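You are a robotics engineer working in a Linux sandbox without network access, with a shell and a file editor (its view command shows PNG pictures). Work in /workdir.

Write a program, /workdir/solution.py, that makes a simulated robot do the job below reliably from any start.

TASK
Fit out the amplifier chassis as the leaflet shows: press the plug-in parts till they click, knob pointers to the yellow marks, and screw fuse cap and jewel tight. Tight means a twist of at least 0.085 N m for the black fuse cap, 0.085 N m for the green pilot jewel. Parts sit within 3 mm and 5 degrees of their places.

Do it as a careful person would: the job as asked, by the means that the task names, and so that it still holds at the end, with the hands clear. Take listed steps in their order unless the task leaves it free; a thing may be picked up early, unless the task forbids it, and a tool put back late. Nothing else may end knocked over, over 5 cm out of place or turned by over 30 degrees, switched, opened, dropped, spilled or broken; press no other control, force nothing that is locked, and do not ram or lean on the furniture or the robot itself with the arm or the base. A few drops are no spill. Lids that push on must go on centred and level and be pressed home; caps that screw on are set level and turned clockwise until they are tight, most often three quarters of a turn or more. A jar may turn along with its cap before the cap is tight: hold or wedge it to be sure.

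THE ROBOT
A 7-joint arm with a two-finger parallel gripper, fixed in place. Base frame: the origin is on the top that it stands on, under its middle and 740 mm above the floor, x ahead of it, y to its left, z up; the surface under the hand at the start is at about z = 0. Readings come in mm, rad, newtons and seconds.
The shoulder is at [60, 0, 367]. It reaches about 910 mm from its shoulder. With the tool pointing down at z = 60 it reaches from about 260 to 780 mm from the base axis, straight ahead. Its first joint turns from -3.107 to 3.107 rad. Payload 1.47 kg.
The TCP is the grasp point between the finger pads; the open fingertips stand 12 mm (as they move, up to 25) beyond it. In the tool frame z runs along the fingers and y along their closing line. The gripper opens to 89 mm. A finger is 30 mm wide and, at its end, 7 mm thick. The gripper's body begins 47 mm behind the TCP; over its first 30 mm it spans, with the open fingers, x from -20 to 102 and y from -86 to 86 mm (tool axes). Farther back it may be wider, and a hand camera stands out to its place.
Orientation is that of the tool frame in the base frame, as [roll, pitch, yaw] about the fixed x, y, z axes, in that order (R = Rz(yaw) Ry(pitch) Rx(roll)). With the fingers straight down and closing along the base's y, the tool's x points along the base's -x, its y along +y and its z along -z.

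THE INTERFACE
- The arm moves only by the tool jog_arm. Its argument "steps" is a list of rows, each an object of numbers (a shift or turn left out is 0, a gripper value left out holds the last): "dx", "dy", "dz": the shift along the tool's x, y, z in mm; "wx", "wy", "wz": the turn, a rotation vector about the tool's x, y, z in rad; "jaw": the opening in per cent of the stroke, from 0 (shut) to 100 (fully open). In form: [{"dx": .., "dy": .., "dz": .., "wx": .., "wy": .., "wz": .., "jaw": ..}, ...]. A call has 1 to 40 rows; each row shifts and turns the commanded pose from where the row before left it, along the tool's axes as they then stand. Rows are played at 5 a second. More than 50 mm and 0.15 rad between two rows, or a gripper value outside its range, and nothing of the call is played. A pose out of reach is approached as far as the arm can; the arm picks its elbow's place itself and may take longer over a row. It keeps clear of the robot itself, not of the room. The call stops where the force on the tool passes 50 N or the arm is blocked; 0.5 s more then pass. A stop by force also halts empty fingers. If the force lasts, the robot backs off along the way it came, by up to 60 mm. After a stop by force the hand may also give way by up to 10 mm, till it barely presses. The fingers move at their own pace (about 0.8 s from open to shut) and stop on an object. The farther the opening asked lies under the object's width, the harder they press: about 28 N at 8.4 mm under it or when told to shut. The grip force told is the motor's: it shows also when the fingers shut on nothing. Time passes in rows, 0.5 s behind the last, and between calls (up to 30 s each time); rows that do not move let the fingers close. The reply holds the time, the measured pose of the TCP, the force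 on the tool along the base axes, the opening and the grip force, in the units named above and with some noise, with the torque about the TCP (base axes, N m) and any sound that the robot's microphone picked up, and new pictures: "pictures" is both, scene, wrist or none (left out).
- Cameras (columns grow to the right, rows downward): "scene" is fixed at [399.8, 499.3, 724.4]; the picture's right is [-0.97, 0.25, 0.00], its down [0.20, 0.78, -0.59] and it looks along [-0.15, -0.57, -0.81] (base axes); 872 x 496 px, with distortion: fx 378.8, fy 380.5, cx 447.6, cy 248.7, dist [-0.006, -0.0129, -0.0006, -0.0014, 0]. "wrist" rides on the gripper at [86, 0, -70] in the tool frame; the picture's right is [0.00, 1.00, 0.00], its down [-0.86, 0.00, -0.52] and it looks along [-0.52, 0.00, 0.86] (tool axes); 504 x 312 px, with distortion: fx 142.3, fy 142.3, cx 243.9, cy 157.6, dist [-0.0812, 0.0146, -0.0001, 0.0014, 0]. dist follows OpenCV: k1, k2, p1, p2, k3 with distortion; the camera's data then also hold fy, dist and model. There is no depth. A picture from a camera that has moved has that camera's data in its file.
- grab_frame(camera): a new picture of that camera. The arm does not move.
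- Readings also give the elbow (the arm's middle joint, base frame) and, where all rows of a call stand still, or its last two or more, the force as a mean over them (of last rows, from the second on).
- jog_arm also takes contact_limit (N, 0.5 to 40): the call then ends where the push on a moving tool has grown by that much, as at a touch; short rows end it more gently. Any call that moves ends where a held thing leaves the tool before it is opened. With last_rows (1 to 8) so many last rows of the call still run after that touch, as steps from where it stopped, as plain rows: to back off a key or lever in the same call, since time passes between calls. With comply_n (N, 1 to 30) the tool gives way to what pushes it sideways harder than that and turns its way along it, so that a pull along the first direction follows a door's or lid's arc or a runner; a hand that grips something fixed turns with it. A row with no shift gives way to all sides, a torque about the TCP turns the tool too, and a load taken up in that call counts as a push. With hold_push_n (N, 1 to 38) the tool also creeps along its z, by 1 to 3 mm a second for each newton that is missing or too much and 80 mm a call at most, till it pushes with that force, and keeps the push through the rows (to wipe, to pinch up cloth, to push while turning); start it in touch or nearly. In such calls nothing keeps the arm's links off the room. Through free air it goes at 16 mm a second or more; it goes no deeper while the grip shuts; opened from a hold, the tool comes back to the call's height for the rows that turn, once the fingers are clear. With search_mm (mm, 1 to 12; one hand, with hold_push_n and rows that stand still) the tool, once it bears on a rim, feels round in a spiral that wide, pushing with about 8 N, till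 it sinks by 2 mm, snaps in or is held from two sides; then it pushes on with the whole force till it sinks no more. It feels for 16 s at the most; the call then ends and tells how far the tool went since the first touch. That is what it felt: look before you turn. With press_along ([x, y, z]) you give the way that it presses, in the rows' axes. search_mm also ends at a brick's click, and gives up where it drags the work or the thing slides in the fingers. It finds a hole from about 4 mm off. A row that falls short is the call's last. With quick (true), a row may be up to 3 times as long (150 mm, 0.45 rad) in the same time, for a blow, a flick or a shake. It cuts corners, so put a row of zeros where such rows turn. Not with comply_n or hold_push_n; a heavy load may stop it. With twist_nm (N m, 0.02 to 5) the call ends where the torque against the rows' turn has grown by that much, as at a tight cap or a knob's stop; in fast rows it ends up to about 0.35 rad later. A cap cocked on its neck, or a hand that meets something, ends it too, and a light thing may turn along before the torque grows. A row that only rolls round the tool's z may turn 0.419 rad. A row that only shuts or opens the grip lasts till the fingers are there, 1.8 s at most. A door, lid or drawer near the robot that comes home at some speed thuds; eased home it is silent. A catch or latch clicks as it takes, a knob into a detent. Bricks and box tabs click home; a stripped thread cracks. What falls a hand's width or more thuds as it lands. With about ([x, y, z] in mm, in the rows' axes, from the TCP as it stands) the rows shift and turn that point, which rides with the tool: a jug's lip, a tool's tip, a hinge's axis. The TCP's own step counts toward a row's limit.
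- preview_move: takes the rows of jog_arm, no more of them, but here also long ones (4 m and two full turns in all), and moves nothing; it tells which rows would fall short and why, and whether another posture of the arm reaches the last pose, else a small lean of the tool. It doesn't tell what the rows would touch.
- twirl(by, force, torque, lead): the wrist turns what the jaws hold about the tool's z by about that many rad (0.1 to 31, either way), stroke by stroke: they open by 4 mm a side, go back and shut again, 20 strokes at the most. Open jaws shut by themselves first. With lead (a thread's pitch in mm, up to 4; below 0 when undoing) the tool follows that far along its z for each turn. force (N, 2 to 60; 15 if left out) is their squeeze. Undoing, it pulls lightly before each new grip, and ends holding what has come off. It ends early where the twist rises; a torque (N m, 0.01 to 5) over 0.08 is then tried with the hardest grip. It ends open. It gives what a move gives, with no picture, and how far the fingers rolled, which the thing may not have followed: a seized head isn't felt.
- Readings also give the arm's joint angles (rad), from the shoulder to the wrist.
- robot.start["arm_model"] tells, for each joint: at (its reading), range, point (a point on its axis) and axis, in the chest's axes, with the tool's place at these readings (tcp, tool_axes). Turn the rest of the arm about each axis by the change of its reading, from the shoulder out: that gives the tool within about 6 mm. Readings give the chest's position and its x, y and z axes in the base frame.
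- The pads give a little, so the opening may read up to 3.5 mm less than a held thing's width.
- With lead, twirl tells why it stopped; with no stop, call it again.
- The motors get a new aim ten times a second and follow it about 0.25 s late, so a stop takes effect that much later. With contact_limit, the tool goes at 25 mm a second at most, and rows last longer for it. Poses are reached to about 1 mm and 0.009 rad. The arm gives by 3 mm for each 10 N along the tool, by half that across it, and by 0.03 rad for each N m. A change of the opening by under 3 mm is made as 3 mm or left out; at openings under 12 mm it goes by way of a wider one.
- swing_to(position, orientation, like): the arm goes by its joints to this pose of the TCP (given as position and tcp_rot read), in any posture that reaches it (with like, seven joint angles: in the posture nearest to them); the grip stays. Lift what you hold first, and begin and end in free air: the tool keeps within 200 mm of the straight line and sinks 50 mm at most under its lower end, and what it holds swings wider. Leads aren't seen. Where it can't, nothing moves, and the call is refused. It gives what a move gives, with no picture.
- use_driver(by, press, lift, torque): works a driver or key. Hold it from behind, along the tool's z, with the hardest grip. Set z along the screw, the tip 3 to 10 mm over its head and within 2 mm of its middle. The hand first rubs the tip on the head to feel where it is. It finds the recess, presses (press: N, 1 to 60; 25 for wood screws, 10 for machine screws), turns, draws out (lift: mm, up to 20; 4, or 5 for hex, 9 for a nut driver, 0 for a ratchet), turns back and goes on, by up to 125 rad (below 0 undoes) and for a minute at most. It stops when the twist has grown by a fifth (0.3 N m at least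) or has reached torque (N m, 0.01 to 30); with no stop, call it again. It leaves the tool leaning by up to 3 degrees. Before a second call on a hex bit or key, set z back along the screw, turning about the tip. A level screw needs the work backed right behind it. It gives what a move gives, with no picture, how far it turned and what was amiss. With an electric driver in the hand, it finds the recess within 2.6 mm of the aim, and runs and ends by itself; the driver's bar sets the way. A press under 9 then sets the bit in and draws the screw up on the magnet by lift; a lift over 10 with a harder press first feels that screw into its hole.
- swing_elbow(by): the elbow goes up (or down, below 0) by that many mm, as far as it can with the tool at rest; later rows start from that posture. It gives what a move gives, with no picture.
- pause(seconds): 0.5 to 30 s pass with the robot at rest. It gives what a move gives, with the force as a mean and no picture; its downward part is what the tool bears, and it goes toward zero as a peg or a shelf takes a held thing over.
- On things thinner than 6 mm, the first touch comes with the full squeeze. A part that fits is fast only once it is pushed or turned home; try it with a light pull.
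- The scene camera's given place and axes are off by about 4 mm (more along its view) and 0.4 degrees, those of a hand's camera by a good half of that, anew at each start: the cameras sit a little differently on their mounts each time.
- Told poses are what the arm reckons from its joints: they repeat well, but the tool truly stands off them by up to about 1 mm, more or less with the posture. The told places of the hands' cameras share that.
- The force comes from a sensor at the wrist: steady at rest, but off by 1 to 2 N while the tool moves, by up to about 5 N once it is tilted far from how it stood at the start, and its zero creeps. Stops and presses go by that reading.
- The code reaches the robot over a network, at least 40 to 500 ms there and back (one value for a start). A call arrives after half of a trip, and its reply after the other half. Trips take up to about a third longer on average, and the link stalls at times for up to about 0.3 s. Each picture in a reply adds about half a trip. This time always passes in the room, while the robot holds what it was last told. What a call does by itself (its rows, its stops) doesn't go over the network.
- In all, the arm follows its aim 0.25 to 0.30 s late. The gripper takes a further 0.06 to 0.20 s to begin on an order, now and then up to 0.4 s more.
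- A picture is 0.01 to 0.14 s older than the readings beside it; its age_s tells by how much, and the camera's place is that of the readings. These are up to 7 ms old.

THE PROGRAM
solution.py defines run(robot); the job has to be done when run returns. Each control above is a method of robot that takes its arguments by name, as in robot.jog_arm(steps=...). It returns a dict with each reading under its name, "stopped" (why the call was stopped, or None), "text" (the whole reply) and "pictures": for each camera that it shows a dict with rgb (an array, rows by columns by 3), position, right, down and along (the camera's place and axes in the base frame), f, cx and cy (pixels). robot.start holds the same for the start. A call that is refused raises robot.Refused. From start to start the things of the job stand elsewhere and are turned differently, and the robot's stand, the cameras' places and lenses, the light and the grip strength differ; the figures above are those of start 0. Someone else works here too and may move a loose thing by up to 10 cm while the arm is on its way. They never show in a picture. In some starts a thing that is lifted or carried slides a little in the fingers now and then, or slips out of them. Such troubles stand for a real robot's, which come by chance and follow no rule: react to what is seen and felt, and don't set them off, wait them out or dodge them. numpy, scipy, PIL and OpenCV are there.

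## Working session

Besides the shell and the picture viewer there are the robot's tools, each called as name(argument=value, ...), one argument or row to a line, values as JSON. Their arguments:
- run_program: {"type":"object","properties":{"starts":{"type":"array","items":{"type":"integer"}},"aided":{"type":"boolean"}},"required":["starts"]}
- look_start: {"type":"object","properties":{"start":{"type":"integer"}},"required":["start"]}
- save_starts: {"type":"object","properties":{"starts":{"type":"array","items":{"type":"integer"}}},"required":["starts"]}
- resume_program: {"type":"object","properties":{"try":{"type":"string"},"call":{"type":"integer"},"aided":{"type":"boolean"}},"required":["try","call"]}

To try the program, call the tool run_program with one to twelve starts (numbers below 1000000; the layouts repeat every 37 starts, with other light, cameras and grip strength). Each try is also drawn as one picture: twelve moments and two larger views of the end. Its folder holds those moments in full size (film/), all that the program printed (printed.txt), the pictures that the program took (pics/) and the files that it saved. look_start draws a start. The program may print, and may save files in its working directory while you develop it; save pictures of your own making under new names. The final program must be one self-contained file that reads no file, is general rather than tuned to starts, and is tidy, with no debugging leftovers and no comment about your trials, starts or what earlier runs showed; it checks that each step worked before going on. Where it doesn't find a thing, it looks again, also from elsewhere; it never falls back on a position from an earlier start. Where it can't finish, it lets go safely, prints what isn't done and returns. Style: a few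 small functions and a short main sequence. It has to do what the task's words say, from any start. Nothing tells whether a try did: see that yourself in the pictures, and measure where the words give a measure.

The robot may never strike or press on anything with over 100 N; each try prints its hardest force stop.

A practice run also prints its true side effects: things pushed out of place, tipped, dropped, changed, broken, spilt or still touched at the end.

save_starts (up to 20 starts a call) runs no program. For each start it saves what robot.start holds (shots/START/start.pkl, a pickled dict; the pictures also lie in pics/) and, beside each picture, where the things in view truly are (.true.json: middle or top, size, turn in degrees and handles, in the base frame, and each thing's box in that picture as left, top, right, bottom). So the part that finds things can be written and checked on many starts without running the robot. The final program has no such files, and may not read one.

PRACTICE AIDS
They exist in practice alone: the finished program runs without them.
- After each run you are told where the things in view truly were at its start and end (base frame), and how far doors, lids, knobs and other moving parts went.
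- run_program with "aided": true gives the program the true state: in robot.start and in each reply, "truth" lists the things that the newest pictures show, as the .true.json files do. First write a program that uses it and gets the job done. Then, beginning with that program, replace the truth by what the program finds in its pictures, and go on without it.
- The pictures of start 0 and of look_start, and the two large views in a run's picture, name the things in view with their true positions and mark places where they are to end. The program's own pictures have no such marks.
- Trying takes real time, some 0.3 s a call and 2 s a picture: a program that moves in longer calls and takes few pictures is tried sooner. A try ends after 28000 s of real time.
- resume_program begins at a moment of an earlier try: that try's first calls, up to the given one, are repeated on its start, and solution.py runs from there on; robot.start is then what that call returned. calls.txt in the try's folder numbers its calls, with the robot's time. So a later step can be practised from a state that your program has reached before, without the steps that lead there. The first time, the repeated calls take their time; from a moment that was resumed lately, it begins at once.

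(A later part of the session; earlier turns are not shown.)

```bash
cd /workdir; cat src/c_view.py src/d_chassis.py src/e_parts.py src/f_bench.py
```

```text
# ---------------------------------------------------------------- pictures

DECK_TOP, BLOCK_FACE, PRINT, CLOTH, FIRST_KIND = range(1, 6)


def network(rgb, channels, layers, outputs, weights):
    """Runs a small convolutional network over a picture; its outputs are maps. The layers are
    b: a residual block, d: down to half the size, u: up again. The weights are signed bytes, packed."""
    stream = io.BytesIO(lzma.decompress(base64.b85decode("".join(weights.split()))))

    def take(*shape):
        return np.frombuffer(stream.read(np.prod(shape)), np.int8).reshape(shape) / np.float32(48)

    tones = np.log((np.pad(rgb, ((1, 1), (1, 1), (0, 0)), "edge") + np.float32(8)) / 128)
    tones = tones @ np.float32([[-1.2, 4.8, 0], [-0.4, -8.4, 1.5], [1.6, 3.6, 0]]) + np.float32([1.2, 0, 0])
    x = np.tensordot(sliding_window_view(tones, (4, 4), (0, 1))[::2, ::2], take(3, 4, 4, channels), 3) + take(channels)
    skipped = []
    for layer in layers:
        if layer == "d":
            skipped.append(x)
            x = cv2.resize(x, None, fx=0.5, fy=0.5)
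        elif layer == "u":
            x = (cv2.resize(x, None, fx=2, fy=2) + skipped.pop()) / 2
        else:
            hidden = np.maximum(np.tensordot(x, take(channels, channels), 1) + take(channels), 0)
            x = x + cv2.merge([cv2.filter2D(plane, -1, take(3, 3), borderType=cv2.BORDER_CONSTANT)
                               for plane in cv2.split(hidden)])
    return np.tensordot(x, take(channels, outputs), 1) + take(outputs)


class View:
    """A picture with its camera. mount corrects the camera's given place and axes."""

    def __init__(self, picture, mount=np.zeros(6)):
        self.rgb = picture["rgb"].astype(np.uint8)
        self.told_p = vec(*picture["position"])
        self.told_R = Rotation.from_matrix(vec(picture["right"], picture["down"], picture["along"]).T).as_matrix()
        self.f, self.middle = vec(picture["f"], picture.get("fy", picture["f"])), vec(picture["cx"], picture["cy"])
        self.dist, self.size = vec(*picture["dist"]), vec(*self.rgb.shape[1::-1])
        self.clear = np.ones(self.rgb.shape[:2], np.uint8)
        self.remount(mount)
        self.read()

    def read(self):
        """Notes, as bytes, the chance of each class at each pixel, and the lead of each kind of part over them."""
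        height, width = self.clear.shape
        maps = network(np.pad(self.rgb, ((0, -height % 16), (0, -width % 16), (0, 0)), "edge"), **CLASS_NET)
        chances = np.moveaxis(softmax(cv2.resize(maps, None, fx=2, fy=2)[:height, :width], -1), -1, 0).copy()
        self.classes = np.uint8(255 * chances[:FIRST_KIND])
        leads = np.arctanh(0.9 * (chances[FIRST_KIND:] - chances[:FIRST_KIND].sum(0)))
        self.evidence = dict(zip(KINDS, np.uint8(128.5 + 86 * leads)))

    def remount(self, mount):
        self.mount, self.p, self.R = mount, self.told_p + self.told_R @ mount[:3], self.told_R @ rotation(mount[3:])

    def project(self, points):
        """Columns and rows of points; points outside the field of view land outside the picture."""
        local = (points - self.p.astype(points.dtype)) @ self.R.astype(points.dtype)
        depth = np.maximum(local[..., 2], 1e-3)
        x, y = local[..., 0] / depth, local[..., 1] / depth
        k1, k2, p1, p2, k3, fx, fy, cx, cy = np.r_[self.dist, self.f, self.middle].tolist()
        r2 = np.minimum(x * x + y * y, 1.3 * float(norm(self.size / 2 / self.f)) ** 2)
        gain = 1 + r2 * (k1 + r2 * (k2 + r2 * k3)) + 2 * (p1 * np.clip(y, -3, 3) + p2 * np.clip(x, -3, 3))
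        return np.stack([(x * gain + p2 * r2) * fx + cx, (y * gain + p1 * r2) * fy + cy], -1)

    def pick(self, image, points):
        """Values of an image of this picture's size where the points show, zero outside it."""
        return sample(image, self.project(points))

    def outline(self, points, grow=0):
        """A mask of the pixels that the hull of the points covers, grown by some pixels."""
        mask = np.zeros_like(self.clear)
        ahead = points[unit(points - self.p) @ self.R[:, 2] > 0.15]
        if len(ahead) > 2:
            corners = cv2.convexHull(np.round(self.project(ahead)).astype(np.int32))
            cv2.fillConvexPoly(mask, corners, 1)
            if grow:
                cv2.polylines(mask, [corners], True, 1, 2 * grow)
        return mask > 0

    def hide(self, balls):
        """Marks what these balls cover as not to be trusted."""
        for ball in balls[(balls[:, :3] - self.p) @ self.R[:, 2] > balls[:, 3]]:
            sight = frame(ball[:3] - self.p, self.R[:, 0])
            self.clear[self.outline(ball[:3] + (ball[3] + 2) * heading(np.arange(12) * np.pi / 6) @ sight.T)] = 0


def sample(image, pixels):
    flat = np.clip(pixels, -9, 9999).astype(np.float32).reshape(-1, 2)
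    rows = np.concatenate([flat, np.zeros((1024 - len(flat) % 1024, 2), np.float32)]).reshape(-1, 1024, 2)
    values = cv2.remap(image, rows, None, cv2.INTER_LINEAR)
    return values.reshape((-1,) + image.shape[2:])[:len(flat)].reshape(pixels.shape[:-1] + image.shape[2:])


def disc(radius):
    return cv2.getStructuringElement(cv2.MORPH_ELLIPSE, (2 * radius + 1,) * 2)


def sheet(xs, ys, z):
    """A level sheet of points, x growing to the right and y downward."""
    return np.stack(np.broadcast_arrays(xs, ys[:, None], z), -1)


def overhead(views, label, points):
    """The chance of a class at the points, the nearest views counting most."""
    total, weights = 0, 1e-12
    for view in views:
        pixels = view.project(points.astype(np.float32))
        weight = sample(view.clear, pixels) * (200 / norm(points - view.p)) ** 6
        total, weights = total + weight * sample(view.classes[label], pixels), weights + weight
    return np.float32(total / weights / 255)

# ---------------------------------------------------------------- the chassis

DECK = 52.0
PREAMPS = [(-155, -2), (-100, -2), (-45, -2)]
OUTPUTS, RECTIFIER = [(-68, 65), (-3, 65)], (64, 65)
CLAMPS, LINK = [(22, -4), (87, -4)], (152, -10)
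SHAFTS, PILOT, FUSE = [(-155, -70), (-100, -70), (-45, -70), (10, -70)], (85, -70), (152, -70)


def ring(inner, outer):
    return lambda x, y: np.abs(np.hypot(x, y) - (inner + outer) / 2) < (outer - inner) / 2, outer + 3, outer + 3


def word(width):
    return lambda x, y: (np.abs(x) < width / 2) & (np.abs(y) < 2.25), width / 2 + 3, 5.25


ARROW = lambda x, y: (y < 3) & (np.abs(x) < (y + 6) / 2), 7.5, 7.5
MARKS = ([(vec(x, y, DECK + 7.3), ring(6.5, 13)) for x, y in PREAMPS]
         + [(vec(x, y, DECK + 12.6), ring(10, 17.5)) for x, y in OUTPUTS]
         + [(vec(x, y, DECK + 14), ring(15.7, 18.5)) for x, y in CLAMPS]
         + [(vec(x, y + 22.05, DECK), ARROW) for x, y in SHAFTS]
         + [(vec(x - 0.55, y - below, DECK), word(width)) for (x, y), below, width in zip(
             PREAMPS + OUTPUTS + [RECTIFIER, LINK] + SHAFTS + [PILOT, FUSE],
             [22.9] * 3 + [24.95] * 3 + [21.3] + [21.05] * 6, (27, 27, 27, 26, 26, 31, 14, 17, 19, 28, 29, 18, 17))])


def rough_chassis(views):
    """The chassis' place from pictures taken high above it, or None. Its back is toward the leaflet."""
    cells = sheet(np.arange(-500, 900, 4.0), np.arange(-800, 800, 4.0), DECK)
    deck = cv2.morphologyEx(np.uint8(overhead(views, DECK_TOP, cells) > 0.5), cv2.MORPH_OPEN, disc(3))
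    count, labels, stats, _ = cv2.connectedComponentsWithStats(deck)
    if count < 2:
        return None
    middle, size, angle = cv2.minAreaRect(np.float32(cells[labels == 1 + stats[1:, 4].argmax(), :2]))
    if np.abs(np.sort(size) - (200, 380)).max() > 35:
        return None
    places = [Place(*middle, np.radians(angle + 90 * (size[1] > size[0]) + flip)) for flip in (0, 180)]
    behind = grid(np.arange(-200, 200, 20), np.arange(230, 330, 20), [DECK])
    return max(places, key=lambda place: overhead(views, PRINT, place.put(behind)).mean())


def sight_mark(view, place, mark, reach):
    """The pixel at which a mark shows within reach mm of where it is expected, or None."""
    (centre, (inside, half_x, half_y)), n = mark, int(2 * reach)
    xs, ys = (np.arange(-int(2 * half) - n, int(2 * half) + n + 1) / 2 for half in (half_x, half_y))
    pixels = view.project(place.put(centre + sheet(xs, ys, 0)))
    blur = 0.8 / min(norm(pixels[0, 1] - pixels[0, 0]), norm(pixels[1, 0] - pixels[0, 0]))
    if blur > 3.6 or sample(view.clear, pixels[n:-n, n:-n]).min() < 1:
        return None
    pattern = cv2.GaussianBlur(inside(*np.meshgrid(xs, ys)).astype(np.float32), (0, 0), blur)[n:-n, n:-n]
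    match = cv2.matchTemplate(sample(view.rgb[..., 0].astype(np.float32), pixels), pattern, cv2.TM_CCOEFF_NORMED)
    row, column = np.unravel_index(match.argmax(), match.shape)
    if not (0 < row < 2 * n and 0 < column < 2 * n and match.max() > 0.78):
        return None
    peak = [i - n + (a - c) / (a - 2 * b + c) / 2
            for i, (a, b, c) in ((column, match[row, column - 1:column + 2]), (row, match[row - 1:row + 2, column]))]
    return view.project(place.put(centre + vec(*peak, 0) / 2))


def fit_chassis(views, place, reaches=(4, 2.5), calibrate=False):
    """The chassis' place from its marks, with the camera's mount if asked, and the number of marks that agree."""
    guess, mount, start = place.pose, views[0].mount, place.pose
    for reach in reaches:
        sights = [[(mark[0], pixel) for mark in MARKS
                   if (pixel := sight_mark(view, Place(*guess), mark, reach)) is not None] for view in views]
        if sum(map(len, sights)) < 3:
            return place, 0

        def misses(x):
            for view in views:
                view.remount(x[3:] if calibrate else mount)
            miss = [view.project(Place(*x[:3]).put(np.array([s[0] for s in seen]))) - [s[1] for s in seen]
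                    for view, seen in zip(views, sights) if seen]
            return np.r_[(x[:3] - start) * (0.01, 0.01, 3), x[3:] * vec(0.1, 0.1, 0.1, 50, 50, 50)[:len(x) - 3],
                         np.concatenate(miss).ravel()]

        fit = least_squares(misses, np.r_[guess, views[0].mount] if calibrate else guess, loss="cauchy", f_scale=0.5,
                            x_scale="jac")
        guess, miss = fit.x[:3], misses(fit.x)[len(fit.x):].reshape(-1, 2)
    return Place(*guess), int((norm(miss) < 0.8).sum())

# ---------------------------------------------------------------- the parts


class Kind:
    """A round part. profile gives its radius at some heights over its foot; grip is the height down to which the
    fingers reach when it is fitted, tilt that of its axis when it lies, sunk its depth in a block's hole,
    and rise how far it is lifted to clear its socket."""

    def __init__(self, name, profile, grip, tilt=90, sunk=0, rise=42):
        self.name, self.grip, self.tilt, self.sunk, self.rise = name, grip, np.radians(tilt), sunk, rise
        self.corners = vec((0, 0), *profile, (profile[-1][0], 0))
        self.length, self.radius = self.corners.max(0)
        self.spans = [(a[0], b[0], max(a[1], b[1])) for a, b in zip(self.corners, self.corners[1:]) if b[0] > a[0]]
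        heights = np.r_[self.corners[1:-1, 0], np.linspace(0.01, self.length - 0.01, 2 + int(self.length / 14))]
        radii = np.r_[self.corners[1:-1, 1], np.interp(heights[len(profile):], *self.corners.T)]
        self.skin = (heading(np.arange(12) * np.pi / 6)[:, None] * radii[:, None]
                     + np.outer(heights - self.length / 2, UP)).reshape(-1, 3)

    def drop(self, axes):
        """How far its lowest point lies under its middle."""
        rise = axes[..., 2:]
        return (self.corners[:, 1] * np.sqrt(np.abs(1 - rise ** 2)) - (self.corners[:, 0] - self.length / 2) * rise).max(-1)

    @functools.cache
    def surface(self, count):
        """Points spread over the part as it shows from +x, measured from its middle, and their normals,
        which are as long as the area that they stand for."""
        steps, t = np.diff(self.corners, axis=0), (np.arange(400) + 0.5) / 400
        line, slope = self.corners[:-1, None] + t[:, None] * steps[:, None], unit(steps)
        facing = np.where(np.abs(slope[:, 1]) < 0.15, 0.5, 1)
        area = np.cumsum(2 * np.pi * line[..., 1] * (facing * norm(steps))[:, None] / len(t))
        piece, i = np.divmod(np.searchsorted(area, (np.arange(count) + 0.5) / count * area[-1]), len(t))
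        outward = heading(wrap(2.39996 * np.arange(count)) * facing[piece])
        points = outward * line[piece, i, 1:] + np.outer(line[piece, i, 0] - self.length / 2, UP)
        normals = outward * slope[piece, :1] - np.outer(slope[piece, 1], UP)
        return np.float32(points), np.float32(normals * area[-1] / count)


KINDS = OUTPUT_VALVE, RECTIFIER_VALVE, CAPACITOR, PREAMP_VALVE, CAN, LINK_PLUG, CARTRIDGE, FUSE_CAP, BULB, JEWEL, KNOB = (
    Kind("output valve", [(0, 9.5), (12, 9.5), (12, 16), (36, 16), (78, 15.3), (88, 11), (93, 1)], 55, sunk=12),
    Kind("rectifier valve", [(0, 9.5), (12, 9.5), (12, 16), (36, 16), (45, 14.5), (66, 18.7), (86, 14), (95, 10), (99, 1)],
         54, tilt=86, sunk=12),
    Kind("capacitor", [(0, 15), (62, 15)], 38),
    Kind("preamp valve", [(0, 6), (7, 6), (8, 10.5), (46, 10.5), (53, 7), (59, 1)], 24, sunk=7),
    Kind("screening can", [(0, 14.4), (64, 14.4)], 40, rise=78),
    Kind("link plug", [(0, 6), (7, 6), (7, 12), (25, 12)], 11, sunk=7),
    Kind("fuse", [(0, 3.2), (32, 3.2)], 21.5, sunk=13),
    Kind("fuse cap", [(0, 10.3), (28, 10.3)], 10),
    Kind("pilot bulb", [(0, 4.5), (12, 4.5), (17, 5.4), (22, 4), (24, 1)], 14, sunk=12),
    Kind("jewel", [(0, 12.4), (17, 12.4), (22, 11), (27, 7), (29, 1)], 6),
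    Kind("knob", [(0, 14), (3, 14), (3, 11.3), (19, 10.5)], 6, tilt=99))


class Part:
    def __init__(self, kind, middle, axis=UP):
        self.kind, self.middle, self.axis, self.sureness = kind, middle, axis, 1.0

    def at(self, height):
        return self.middle + np.multiply.outer(height - self.kind.length / 2, self.axis)

    def solids(self):
        return [Cylinder(self.at(low), self.axis, high - low, radius) for low, high, radius in self.kind.spans]

    def hull(self):
        return self.middle + self.kind.skin @ frame(self.axis, SKEW).T

    def balls(self):
        radius = min(self.kind.radius, self.kind.length / 2)
        return np.c_[self.at(np.linspace(radius, self.kind.length - radius, 5)), np.full(5, self.kind.radius)]

# ---------------------------------------------------------------- the bench round the chassis

BLOCK_TOP, BLOCK_HALF = 18.0, vec(85, 125)
HOLES = [[(PREAMP_VALVE, x, 28, 7.5) for x in (-57, 0, 57)],
         [(OUTPUT_VALVE, -57, 92, 11), (OUTPUT_VALVE, 0, 92, 11), (RECTIFIER_VALVE, 57, 92, 11),
          (LINK_PLUG, -57, -33, 7.5), (CARTRIDGE, -57, -93, 4), (BULB, 0, -93, 5.3)]]


class Heap:
    """A crumpled cloth, given by a mask of its footprint over a grid of 4 mm from corner."""

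    def __init__(self, mask, place, corner):
        self.place, self.corner = place, corner
        self.map = 4 * (cv2.distanceTransform(1 - mask, cv2.DIST_L2, 5) - cv2.distanceTransform(mask, cv2.DIST_L2, 5))
        cells = place.put(np.c_[12 * np.argwhere(mask[::3, ::3])[:, ::-1] + corner, np.full(mask[::3, ::3].sum(), 18)])
        self.balls = np.c_[cells, np.full(len(cells), 9)]
        self.centre, self.half = cells.mean(0), np.ptp(cells, axis=0) * 0.7 + 80 * UP

    def distance(self, points):
        cells = np.clip((self.place.take(points)[..., :2] - self.corner) / 4, 0, vec(*self.map.shape[::-1]) - 1)
        return np.maximum(sample(self.map, cells) + np.maximum(points[..., 2] - 30, 0) / 2, points[..., 2] - 105)


def fit_border(image, axes, corner, start, half, edges):
    """The place of a rectangle that is lighter than its surroundings in a map with 2 mm cells from corner.
    edges are the outward directions of the sides that count."""
    t = np.linspace(-0.97, 0.97, 40)[:, None]
    rim = np.concatenate([(edge + t * vec(-edge[1], edge[0])) * half for edge in vec(*edges)])
    outward = np.repeat(vec(*edges), len(t), 0)

    def contrast(poses, reach):
        R = turn(2, poses[..., 2])[..., :2, :2]
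        values = [sample(image, (poses[..., None, :2] + (rim + k * outward) @ np.swapaxes(R, -1, -2) - corner) / 2)
                  for k in np.linspace(-reach, reach, 6)]
        return np.tanh(sum(values[:3]) - sum(values[3:])).mean(-1)

    poses = vec(*start, 0) + grid([-20, 20], [-60, -20, 20, 60], [0])
    for reach in (25, 8, 3):
        poses, scores = climb(lambda x: contrast(x, reach), poses, vec(0.6, 0.6, 0.003) * reach)
    x, y, yaw = poses[scores.argmax()]
    return Place(*axes.at(x, y, 0)[:2], axes.pose[2] + yaw), scores.max()


def leaflet_solids(front):
    """The tent-shaped leaflet whose front edge lies along the x of this place."""
    lean = turn(0, np.radians(-29))
    return [Box(front.put(lean @ vec(0, 6, 152)), (218, 8, 155), front.R @ lean), front.box((0, 150, 55), (218, 88, 55))]


class Bench:
    """What stands on the table besides the parts: the chassis, two blocks, the leaflet and cloths."""

    def __init__(self, views, chassis):
        self.chassis, corner = chassis, vec(-680, -300)
        points = chassis.put(sheet(np.arange(corner[0], 680, 2), np.arange(corner[1], 460, 2), BLOCK_TOP))
        faces = overhead(views, BLOCK_FACE, points)
        blocks = [fit_border(faces, chassis, corner, (x, 20), BLOCK_HALF, [(1, 0), (-1, 0), (0, 1), (0, -1)])
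                  for x in (-310, 310)]
        front = fit_border(overhead(views, PRINT, points), chassis, corner, (0, 220), vec(210, 8), [(1, 0), (-1, 0), (0, -1)])
        self.blocks, self.scores = [block[0] for block in blocks], [blocks[0][1], blocks[1][1], front[1]]
        self.front = Place(*front[0].at(0, -17, 0)[:2], front[0].pose[2])
        self.leaflet = leaflet_solids(self.front)
        self.body = [chassis.box((0, 0, DECK / 2), (190, 100, DECK / 2)), chassis.box((-151, 65, 74), (28, 29, 24)),
                     chassis.box((148, 65, 77), (35, 31, 25))]
        points = points[::2, ::2]
        apart = clearance(np.dstack([points, 0 * points[..., 0]])[..., None, :], self.leaflet + self.body + STAND) > 5
        mask = cv2.morphologyEx(np.uint8(apart & (overhead(views, CLOTH, points) > 0.3)), cv2.MORPH_OPEN, disc(2))
        count, labels, stats, _ = cv2.connectedComponentsWithStats(mask)
        self.cloths = [Heap(cv2.morphologyEx(cv2.dilate(np.uint8(labels == i), disc(2)), cv2.MORPH_CLOSE, disc(8)), chassis, corner)
                       for i in range(1, count) if stats[i, 4] > 400]
        self.slabs = [block.box((0, 0, BLOCK_TOP / 2), (*BLOCK_HALF, BLOCK_TOP / 2)) for block in self.blocks]
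        self.holes = [(kind, block.at(x, y, BLOCK_TOP), radius)
                      for block, holes in zip(self.blocks, HOLES) for kind, x, y, radius in holes]
        self.sockets = [Cylinder(chassis.at(x, y, DECK), UP, height, radius) for places, height, radius in (
            (PREAMPS + [LINK], 8, 13), (OUTPUTS + [RECTIFIER], 13, 18), (CLAMPS, 14, 19), (SHAFTS, 17, 5),
            ([PILOT], 11, 11), ([FUSE], 18, 9)) for x, y in places]
        self.solids = self.body + self.slabs + self.leaflet + self.cloths
        self.ground = np.zeros((1000, 1000), np.float32)
        for solid in self.slabs + self.body + self.sockets:
            rim = solid.hull() - 1.5 * np.sign((solid.hull() - solid.centre) @ chassis.R) @ chassis.R.T
            corners = cv2.convexHull(np.int32(8 * (rim[:, :2] + 1000)))
            cv2.fillConvexPoly(self.ground, corners, solid.hull()[:, 2].max(), cv2.LINE_8, 4)

    def level(self, points):
        """The height of what lies under the points: table, block or chassis."""
        return sample(self.ground, (points[..., :2] + 1000) / 2)

    def headroom(self, view):
        """For each pixel, 255 less the height under which the bench's fittings or the hand hide things."""
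        image = np.full_like(view.clear, 255)
        for solid in sorted(self.slabs + self.body + self.sockets, key=lambda solid: solid.hull()[:, 2].max()):
            hull = solid.hull()
            image[view.outline(hull[hull[:, 2] > hull[:, 2].max() - 0.1])] = 255 - hull[:, 2].max()
        return image * view.clear

    def free_spots(self, near, solids):
        """Places on the table with room for a part and the hand, the best first."""
        spots = self.chassis.put(grid(np.arange(-500, 501, 20), np.arange(-190, 171, 20), [0]))
        room = clearance(np.c_[spots + 10 * UP, np.zeros(len(spots))][:, None], solids + STAND, 90)
        merit = room - 0.04 * norm(spots - near) - 0.2 * np.abs(norm(spots - SHOULDER * (1, 1, 0)) - 480)
        return spots[room > 52][thinned(spots[room > 52], merit[room > 52], 50, 8)]
```

```bash
cd /workdir; cat src/g_sight.py src/h_plan.py
```

```text
# ---------------------------------------------------------------- finding parts


def axis_of(poses):
    """The axes of poses (x, y, tilt, azimuth)."""
    return heading(poses[..., 3]) * np.sin(poses[..., 2:3]) + UP * np.cos(poses[..., 2:3])


LEAN_GAIN, VOTE = 0.04, 0.1


def thinned(points, scores, apart, most):
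    """Indices of the best points that keep apart from each other."""
    kept, left = [], np.argsort(-scores)
    while len(left) and len(kept) < most:
        kept.append(left[0])
        left = left[norm(points[left] - points[left[0]]) > apart]
    return np.array(kept, int)


class Search:
    """A search for parts in some views. What is known to be there is struck out of them."""

    def __init__(self, views, bench, known=()):
        self.views, self.bench, self.rooms = views, bench, [bench.headroom(view) for view in views]
        self.struck = {kind: [room.copy() for room in self.rooms] for kind in KINDS}
        for part in known:
            self.strike(part)

    def strike(self, part):
        for view, room in zip(self.views, self.struck[part.kind]):
            room[view.outline(part.hull(), 1)] = 0

    def says(self, points):
        """How much each view has a say about each point."""
        around = points[:, None] + vec((9, 9, 9), (-9, -9, 9), (9, -9, 0), (-9, 9, 0))
        weights = np.array([(view.pick(room, around) + around[..., 2] > 255).mean(1)
                            * (200 / np.maximum(norm(points - view.p), 170)) ** 2.5
                            for view, room in zip(self.views, self.rooms)])
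        weights *= weights > 0.15 * weights.max(0)
        return weights / (weights.sum(0) + 0.1)

    def hint(self, kind, points, weights):
        """How far the views agree that this kind is at the points."""
        return sum(weight * (view.pick(view.evidence[kind], points) / 128 - 1) * (view.pick(room, points) > 0)
                   for view, room, weight in zip(self.views, self.struck[kind], weights))

    def support(self, kind, middles, axes, weights, count):
        """The area over which the views agree with parts in these poses (sets, poses, 3), less that over which
        they disagree; and the area that the parts show. Both are in units of the part's size."""
        local, normals = kind.surface(count)
        total, area = np.zeros((2,) + middles.shape[:-1])
        for view, room, weight in zip(self.views, self.struck[kind], weights):
            near = weight > 0
            if near.any():
                R, offsets = np.float32(frame(axes[near], view.p - middles[near])), np.float32(view.p - middles[near])
                points = np.float32(middles[near])[..., None, :] + local @ np.swapaxes(R, -1, -2)
                pixels = view.project(points)
                sight = offsets[..., None, :] @ R - local
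                facing = np.maximum(dot(sight, normals), 0) / norm(sight) ** 3 * dot(offsets, offsets).mean(-1)[:, None, None]
                shown = facing * np.clip(points[..., 2] + sample(room, pixels) - 254, 0, 1)
                values = sample(view.evidence[kind], pixels) / np.float32(128) - 1
                total[near] += weight[near, None] * dot(shown, values)
                area[near] += weight[near, None] * (facing + shown).sum(-1) / 2
        return vec(total, area) / (2 * kind.radius * kind.length)

    def rested(self, kind, poses):
        """Middles and axes of parts in these poses (x, y, tilt, azimuth) that rest on their lowest points."""
        axes, places = axis_of(poses), poses[..., :3] * (1, 1, 0)
        skin = np.float32(kind.skin) @ np.float32(np.swapaxes(frame(axes, np.cross(UP, heading(poses[..., 3]))), -1, -2))
        lowest = skin[..., 2].min(-1, keepdims=True)
        ground = self.bench.level(np.float32(places)[..., None, :] + skin) * (skin[..., 2] < lowest + 1.5)
        return places + UP * (ground.max(-1, keepdims=True) - lowest), axes

    def rate(self, part):
        part.score, area = self.support(part.kind, part.middle[None, None], part.axis[None, None],
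                                        self.says(part.middle[None]), 300)[:, 0, 0]
        part.sureness, part.area, part.vote = part.score / (area + 0.1), area, self.vote(part)
        part.score += VOTE * part.vote * area
        return part

    def vote(self, part):
        """How strongly the looks of a part's ends say that its axis points to its top rather than its foot."""
        steps, total, weights = np.linspace(-0.92, 0.92, 24) * (part.kind.radius + 5), 0, 0.5
        for side in (-1, 1):
            end = part.middle + side * (part.kind.length / 2 - 3) * part.axis
            for view, room in zip(self.views, self.rooms):
                axes = frame(view.p - end, side * part.axis)
                facing, points = axes[:, 2] @ part.axis * side, end + sheet(steps, steps, 0) @ axes.T
                shown = (view.pick(room, points) + points[..., 2] > 255)[6:-6, 6:-6].mean()
                if facing > -0.25 and shown > 0.6 and norm(view.p - end) < 300:
                    patch = cv2.remap(view.rgb, np.float32(view.project(points)), None, cv2.INTER_CUBIC)
                    weight = (0.4 + max(facing, 0)) * min(180 / norm(view.p - end), 1) ** 2
                    total += weight * side * network(patch, **END_NET)[..., KINDS.index(part.kind)].mean()
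                    weights += weight
        return total / weights

    def settle(self, kind, poses):
        """The parts near these poses that suit the views best: resting so, or leaning if that is clearly better."""
        def leaning(rows):
            axes = unit(rows[..., 3:])
            hover = rows[..., 2:3] - kind.drop(axes)[..., None] - (0, BLOCK_TOP, DECK)
            return self.support(kind, rows[..., :3], axes, weights, 120)[0] - 0.015 * np.abs(hover).min(-1)

        weights = self.says(self.rested(kind, poses)[0])
        poses, score = climb(lambda x: self.support(kind, *self.rested(kind, x), weights, 120)[0], poses, vec(4, 4, 0, 0.2), 8, 16)
        resting = np.hstack(self.rested(kind, poses))
        free, gain = climb(leaning, resting, vec(4, 4, 4, 0.25, 0.25, 0.25), 12, 20)
        tilted = np.abs(np.arccos(unit(free[:, 3:])[:, 2]) - poses[:, 2]) > 0.2
        return [self.rate(Part(kind, row[:3], unit(row[3:])))
                for row in np.where((tilted & (gain > score + LEAN_GAIN))[:, None], free, resting)]

    def in_hole(self, kind, centre):
        middle = centre + UP * (kind.length / 2 - kind.sunk)
        weights = self.says(middle[None] + UP * kind.sunk)
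        found = climb(lambda x: self.support(kind, x, 0 * x + UP, weights, 300)[0], middle[None], vec(1.2, 1.2, 0), 6, 12)[0][0]
        return self.rate(Part(kind, found if norm(found - middle) < 4 else middle))

    def candidates(self, kind, spots, most):
        """The likeliest parts of a kind at the spots, which lie on the ground."""
        holes = [self.in_hole(kind, centre) for holder, centre, _ in self.bench.holes
                 if holder is kind and norm(spots - centre).min() < 8]
        weights = self.says(spots + UP * kind.radius)
        hint = np.max([self.hint(kind, spots + UP * z, weights) for z in (kind.radius, kind.length / 2)], 0)
        best = thinned(spots[hint > -0.3], hint[hint > -0.3], kind.radius / 2, 12 * most)
        if not len(best):
            return holes
        spots, weights = spots[hint > -0.3][best], weights[:, hint > -0.3][:, best]
        ways = vec((0, 0), (np.pi, 0), *((kind.tilt, azimuth) for azimuth in np.arange(16) * np.pi / 8))
        poses = np.dstack(np.broadcast_arrays(*spots[:, :2].T[..., None], *ways.T))
        score, poses = self.support(kind, *self.rested(kind, poses), weights, 40)[0].ravel(), poses.reshape(-1, 4)
        poses = poses[thinned(np.c_[poses[:, :2], kind.length / 3 * axis_of(poses)], score, kind.length / 3, most)]
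        flipped = np.c_[poses[:, :2], np.where(poses[:, 2] == kind.tilt, kind.tilt, np.pi - poses[:, 2]), poses[:, 3] + np.pi]
        return holes + [part for part in self.settle(kind, np.r_[poses, flipped])
                        if not any(part.axis[2] > 0.9 and norm((part.middle - hole.middle)[:2]) < 6 for hole in holes)]

    def find(self, kind, count, area):
        """Up to count parts of a kind over the level points of area, best first."""
        options, found = self.candidates(kind, area + UP * self.bench.level(area)[:, None], 3 + 3 * count), []
        while options and len(found) < count:
            found.append(max(options, key=lambda part: part.score))
            self.strike(found[-1])
            options = [self.rate(part) for part in options
                       if len(found) < count and clearance(np.r_[part.middle, 0][None], found[-1].solids()) > 2]
        return found

# ---------------------------------------------------------------- choosing holds

TRANSIT = 235.0
LEANS = 0, -14, 14, -22, 22, -30, 30
ROLLS = np.arange(24) * np.pi / 12


class Hold(SimpleNamespace):
    """Poses p, R of the tool in the frame of a part of some kind whose foot is at the origin and whose axis is z.
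    width is what the jaws will find, opening theirs on the way in, and risk tells how poor each hold is."""

    def __getitem__(self, index):
        return Hold(**{name: value[index] if np.ndim(value) else value for name, value in vars(self).items()})

    def on(self, foot, axes):
        """The tool's poses for a part with this foot and these axes."""
        return foot + dot(axes, self.p[..., None, :]), axes @ self.R

    def load(self):
        """The held part as balls in the tool frame."""
        return carried(Part(self.kind, UP * self.kind.length / 2).balls(), -self.p @ self.R, self.R.T)

    def descent(self, p):
        """The points by which the TCP comes down to p: one in easy reach over everything, one right above p, and p."""
        outward = (p - SHOULDER) * (1, 1, 0)
        easier = np.clip(np.clip(norm(outward), 190, 680) - norm(outward), -80, 50)
        return p + UP * (TRANSIT - p[..., 2:]) + unit(outward) * easier[..., None], p + self.kind.rise * UP, p

    def gap(self, p, R, solids):
        """Clearance of the hand at these poses, shut or open, and on its way down to them."""
        shape, p, R = p.shape[:-1], p.reshape(-1, 3), R.reshape(-1, 3, 3)
        gap, (top, above, _) = np.full(len(p), 12.0), self.descent(p)
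        path = [p, p + 15 * UP, above, above + (top - above) / 4, above + (top - above) / 2]
        for opening, at in [(self.opening, at) for at in path] + [(round(np.min(self.width)), p)]:
            live = gap > -2
            gap[live] = np.minimum(gap[live], clearance(carried(hand_balls(opening), at[live], R[live]), solids + [TABLE], 12))
        return gap.reshape(shape)

    def reach(self, arm, p, R, solids, further=()):
        """The posture in which to begin the way down to a pose and on through further ones, and its cost."""
        return arm.posture_for([(at, R) for at in self.descent(p)] + list(further), solids, self.opening)

    def centred(self, part, p, R, solids):
        """A tight pose shifted and turned a little to where the fingers have most room, and their clearance."""
        def room(x):
            at, turned = p + x * (1, 1, 0), turn(2, x[..., 2]) @ R
            own = clearance(carried(hand_balls(self.opening), at, turned), part.solids())
            return np.minimum(self.gap(at, turned, solids), own + 1) - 0.15 * norm(x * (1, 1, 20))

        x = climb(room, np.zeros((1, 3)), vec(1.2, 1.2, 0.04), 8, 20)[0][0]
        p, R = p + x * (1, 1, 0), turn(2, x[2]) @ R
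        return p, R, self.gap(p, R, solids)

    def clear_of_part(self):
        own = Part(self.kind, UP * self.kind.length / 2).solids()
        return self[clearance(carried(hand_balls(self.opening), self.p, self.R), own) > 2]


def holds_across(kind, leans, shifts, heights, margin):
    """Holds that close across the part's axis. The fingers lean from it, with the camera on the upper side if
    the lean is positive, and their tips stand at a shift from it and a height over the foot."""
    lean, shift, height = grid(np.radians(leans), shifts, heights).T
    tips, R = np.c_[shift, 0 * shift, height], turn(1, np.pi + lean)
    levels = np.arange(0.25, kind.length, 0.5)
    radii = np.interp(levels, *kind.corners.T)
    points = np.outer(levels, UP) + vec(0, 0.55, -0.55)[:, None, None] * np.outer(radii, (1, 0, 0))
    x, _, z = np.moveaxis((points - tips[:, None, None]) @ R[:, None], -1, 0)
    inset = np.minimum(PAD_WIDTH / 2 - np.abs(x), np.minimum(-z, z + PAD_LENGTH))
    widest = ((inset > -2) * radii * vec(1, 0.83, 0.83)[:, None]).max((1, 2))
    touch = (inset[:, 0] > 1.5) & (radii > widest[:, None] - 0.9)
    risk = 12 / (touch.sum(1) + 4) + 0.25 * np.maximum(8 - (inset[:, 0] * touch).max(1), 0) + 0.13 * (12 - margin)
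    risk += 0.015 * np.abs(touch @ (levels - kind.length / 2)) / np.maximum(touch.sum(1), 1)
    holds = Hold(kind=kind, opening=2 * kind.radius + margin, p=tips - fingertip(2 * widest)[:, None] * R[:, :, 2], R=R,
                 width=2 * widest, risk=risk, shift=shift, height=height)
    return holds[touch.any(1) & (widest > 0.72 * kind.radius)].clear_of_part()


def holds_endwise(kind, margin):
    """Holds from end to end, askew by up to 24 degrees."""
    ends = kind.corners[[1, -2], 1]
    flip, skew, shift, depth = grid([0, np.pi], np.radians(np.arange(-24, 25, 4)), np.arange(-8, 9, 2),
                                    np.arange(4 - 0.8 * ends.min(), kind.radius, 3)).T
    R = frame(vec(-1, 0, 0), vec(0, 1, 0)) @ turn(2, flip + skew)
    width = kind.length * np.cos(skew) + ends.sum() * np.abs(np.sin(skew))
    p = UP * kind.length / 2 + shift[:, None] * R[:, :, 0] + (depth - fingertip(width))[:, None] * R[:, :, 2]
    inset = np.minimum(depth + 0.8 * ends.min(), PAD_WIDTH / 2 - np.abs(shift) - kind.length / 2 * np.abs(np.sin(skew)))
    risk = 1 + 0.25 * np.maximum(8 - inset, 0) + 2 * np.abs(skew) + 0.1 * (14 - margin)
    holds = Hold(kind=kind, opening=min(kind.length + margin, FULL_OPENING), p=p, R=R, width=width, risk=risk)
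    return holds[(inset > 1.5) & (width < holds.opening - 5)]


@functools.cache
def fitting_holds(kind, lean):
    """Sets of holds from above, or with this lean, in which a part can be fitted."""
    sets = [holds_across(kind, [lean], np.arange(-7.5, 8, 2.5), kind.grip + vec(0, 2, 4, 6), margin) for margin in (12, 6)]
    for holds in sets:
        holds.risk += 0.12 * np.abs(holds.shift) + 0.1 * (holds.height - kind.grip)
    return sets


@functools.cache
def moving_holds(kind, upright):
    """Sets of holds in which a part can be put down, upright or lying. Each tells the tilt at which it is let go,
    from which it settles, and the height of its foot then."""
    leans = np.outer([1, -1], [0, 15, 25, 33, 40, 47, 54, 62, 75, 90, 105, 120, 130, 140, 150]).ravel()
    sets = [holds_across(kind, leans, np.arange(-12.5, 13, 2.5), np.linspace(-4, kind.length + 4, 15), margin)
            for margin in (12, 6)] + [holds_endwise(kind, margin) for margin in (14, 8) if not upright]
    slack = max(np.arctan2(kind.corners[1, 1], kind.length / 2) - 0.38, 0) if upright else 0.35
    for holds in (sets := [holds for holds in sets if len(holds.p)]):
        options = []
        for off in slack * np.linspace(-1, 1, 9):
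            for tilt in [off] if upright else [kind.tilt + off, -kind.tilt - off]:
                axes = turn(1, tilt)
                foot = UP * (kind.drop(axes[:, 2]) - axes[2, 2] * kind.length / 2)
                p, R = holds.on(foot, axes)
                gap = clearance(carried(hand_balls(holds.opening), p, R), [TABLE])
                fall = np.clip(2.5 - gap, 0, 12 * slack)
                risk = strain(R, gap + fall + 1) / 2 + 0.3 * fall + 1.5 * abs(off)
                options.append([risk, 0 * fall + tilt, foot[2] + fall])
        options = np.array(options)
        risk, holds.tilt, holds.rest = np.take_along_axis(options, options[:, :1].argmin(0)[None], 0)[0]
        holds.risk += risk
    return [holds[holds.risk < 5] for holds in sets if (holds.risk < 5).any()]


def strain(R, gap):
    """How risky a pose of the hand is, by its tilt and its clearance."""
    return np.where((gap > 1.2) & (R[..., 2, 2] < -0.33), 1.5 * (1 + R[..., 2, 2]) ** 2 + 4 / (np.maximum(gap, 0) + 0.5), np.inf)


def pickups(arm, part, sets, solids, whim):
    """Yields ways to take a part where it is, about the safest first: risk, hold and the tool's pose."""
    axes, found = frame(part.axis, UP + SKEW / 1000) @ turn(2, ROLLS), []
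    for holds in sets:
        p, R = holds.on(part.at(0), axes[:, None])
        rolls, index = np.nonzero((R[..., 2, 2] < -0.33) & (np.abs(R[..., 2, 1]) < 0.3))
        p, R = p[rolls, index], R[rolls, index]
        gap = holds.gap(p, R, solids)
        risk = holds.risk[index] + strain(R, np.maximum(gap, 1.3)) + np.maximum(1.3 - gap, 0) + 8 * np.abs(R[:, 2, 1])
        risk[gap < (1.2 if part.axis[2] > 0.9 else -2)] = np.inf
        found += [(risk[i], holds[index[i]], p[i], R[i], gap[i])
                  for i in thinned(R.reshape(-1, 9), -risk, 0.15, 30) if risk[i] < 9]
    for risk, hold, p, R, gap in sorted(found, key=lambda way: way[0] + whim()):
        if hold.reach(arm, p, R, solids)[0] is not None:
            if gap < 3 and part.axis[2] < 0.9:
                p, R, gap = hold.centred(part, p, R, solids)
            if gap > 1.2:
                yield risk, hold, p, R


def placements(arm, hold, feet, axes, solids):
    """Of some poses of a held part, the indices of those that the hand can give it, best first."""
    p, R = hold.on(feet, axes)
    risk = strain(R, hold.gap(p, R, solids))
    for i in np.flatnonzero(risk < np.inf):
        risk[i] += hold.reach(arm, p[i], R[i], solids)[1] / 3
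    return [i for i in risk.argsort() if risk[i] < np.inf]


def set_downs(arm, hold, spots, solids):
    """Yields, for each spot where it can be done, the part as it will rest there, and the tool's pose."""
    kind, axes = hold.kind, turn(2, ROLLS[::2]) @ turn(1, hold.tilt)
    for spot in spots:
        feet = spot + UP * hold.rest - axes[..., 2] * (1, 1, 0) * kind.length / 2
        for i in placements(arm, hold, feet, axes, solids)[:1]:
            axis = UP if abs(hold.tilt) < 1 else unit(axes[i, :, 2] * (1, 1, 0)) * np.sin(kind.tilt) + UP * np.cos(kind.tilt)
            yield Part(kind, spot + UP * kind.drop(axis), axis), *hold.on(feet[i], axes[i])


def plan_move(arm, part, upright, spots, solids, whim):
    """The safest way to put a part down at a free spot, upright or so that it can be stood up next.
    Gives the risk, the hold, the tool's poses for taking and for putting down, and the part as it will be."""
    for risk, hold, *take in itertools.islice(pickups(arm, part, moving_holds(part.kind, upright), solids, whim), 5):
        for goal, *put in itertools.islice(set_downs(arm, hold, spots, solids), 3):
            sequel = 0 if upright else plan_move(arm, goal, True, spots, solids, whim)[0]
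            if sequel < np.inf:
                return max(risk, sequel), hold, take, put, goal
    return (np.inf,)


def plan_fit(arm, part, foot, solids, whim):
    """The safest way to take an upright part such that it can be set with its foot at this point:
    the hold and the tool's pose, or None."""
    for lean in LEANS:
        sets = []
        for holds in fitting_holds(part.kind, lean):
            p, R = holds.on(foot, turn(2, ROLLS[::2, None]))
            risk = strain(R, holds.gap(p, R, solids))
            for row, i in enumerate(risk.argmin(1)):
                if risk[row, i] < np.inf and holds.reach(arm, p[row, i], R[row, i], solids)[0] is None:
                    risk[row] = np.inf
            sets.append(Hold(**vars(holds) | {"risk": holds.risk + np.sort(risk, 0)[:2].mean(0)}))
        for _, hold, *take in itertools.islice(pickups(arm, part, sets, solids, whim), 4):
            if placements(arm, hold, foot, turn(2, ROLLS), solids):
                return hold, take
    return None


def plan_stroke(arm, kind, foot, angle, solids, whim):
    """How to turn a part in its socket by this angle, or by as much of it as there is room for: the hold,
    the posture in which to come down, the tool's pose at the beginning, and the angle."""
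    ways = []
    for lean, share in itertools.product(LEANS, (1, 0.6, 0.35, 0.2)):
        cost = 0.05 * abs(lean) + 1 / share
        if any(way[0] < cost + 4 for way in ways):
            continue
        axes = turn(2, ROLLS[:, None] + np.linspace(0, share * angle, 5))
        holds = fitting_holds(kind, lean)[0]
        holds = holds[np.argsort(holds.risk + 0.2 * np.abs(holds.shift))[:12]]
        p, R = holds.on(foot, axes[:, :, None])
        risk = holds.risk + strain(R, holds.gap(p, R, solids)).max(1)
        for row, i in enumerate(risk.argmin(1)):
            if risk[row, i] < risk.min() + 1.5:
                start, *further = zip(p[row, :, i], R[row, :, i])
                q, effort = holds[i].reach(arm, *start, solids, further)
                if q is not None:
                    ways.append((cost + risk[row, i] + effort / 3 + whim(), holds[i], q, *start, share * angle))
    if not ways:
        raise Trouble(f"there is no room to turn the {kind.name}")
    return min(ways, key=lambda way: way[0])[1:]
```

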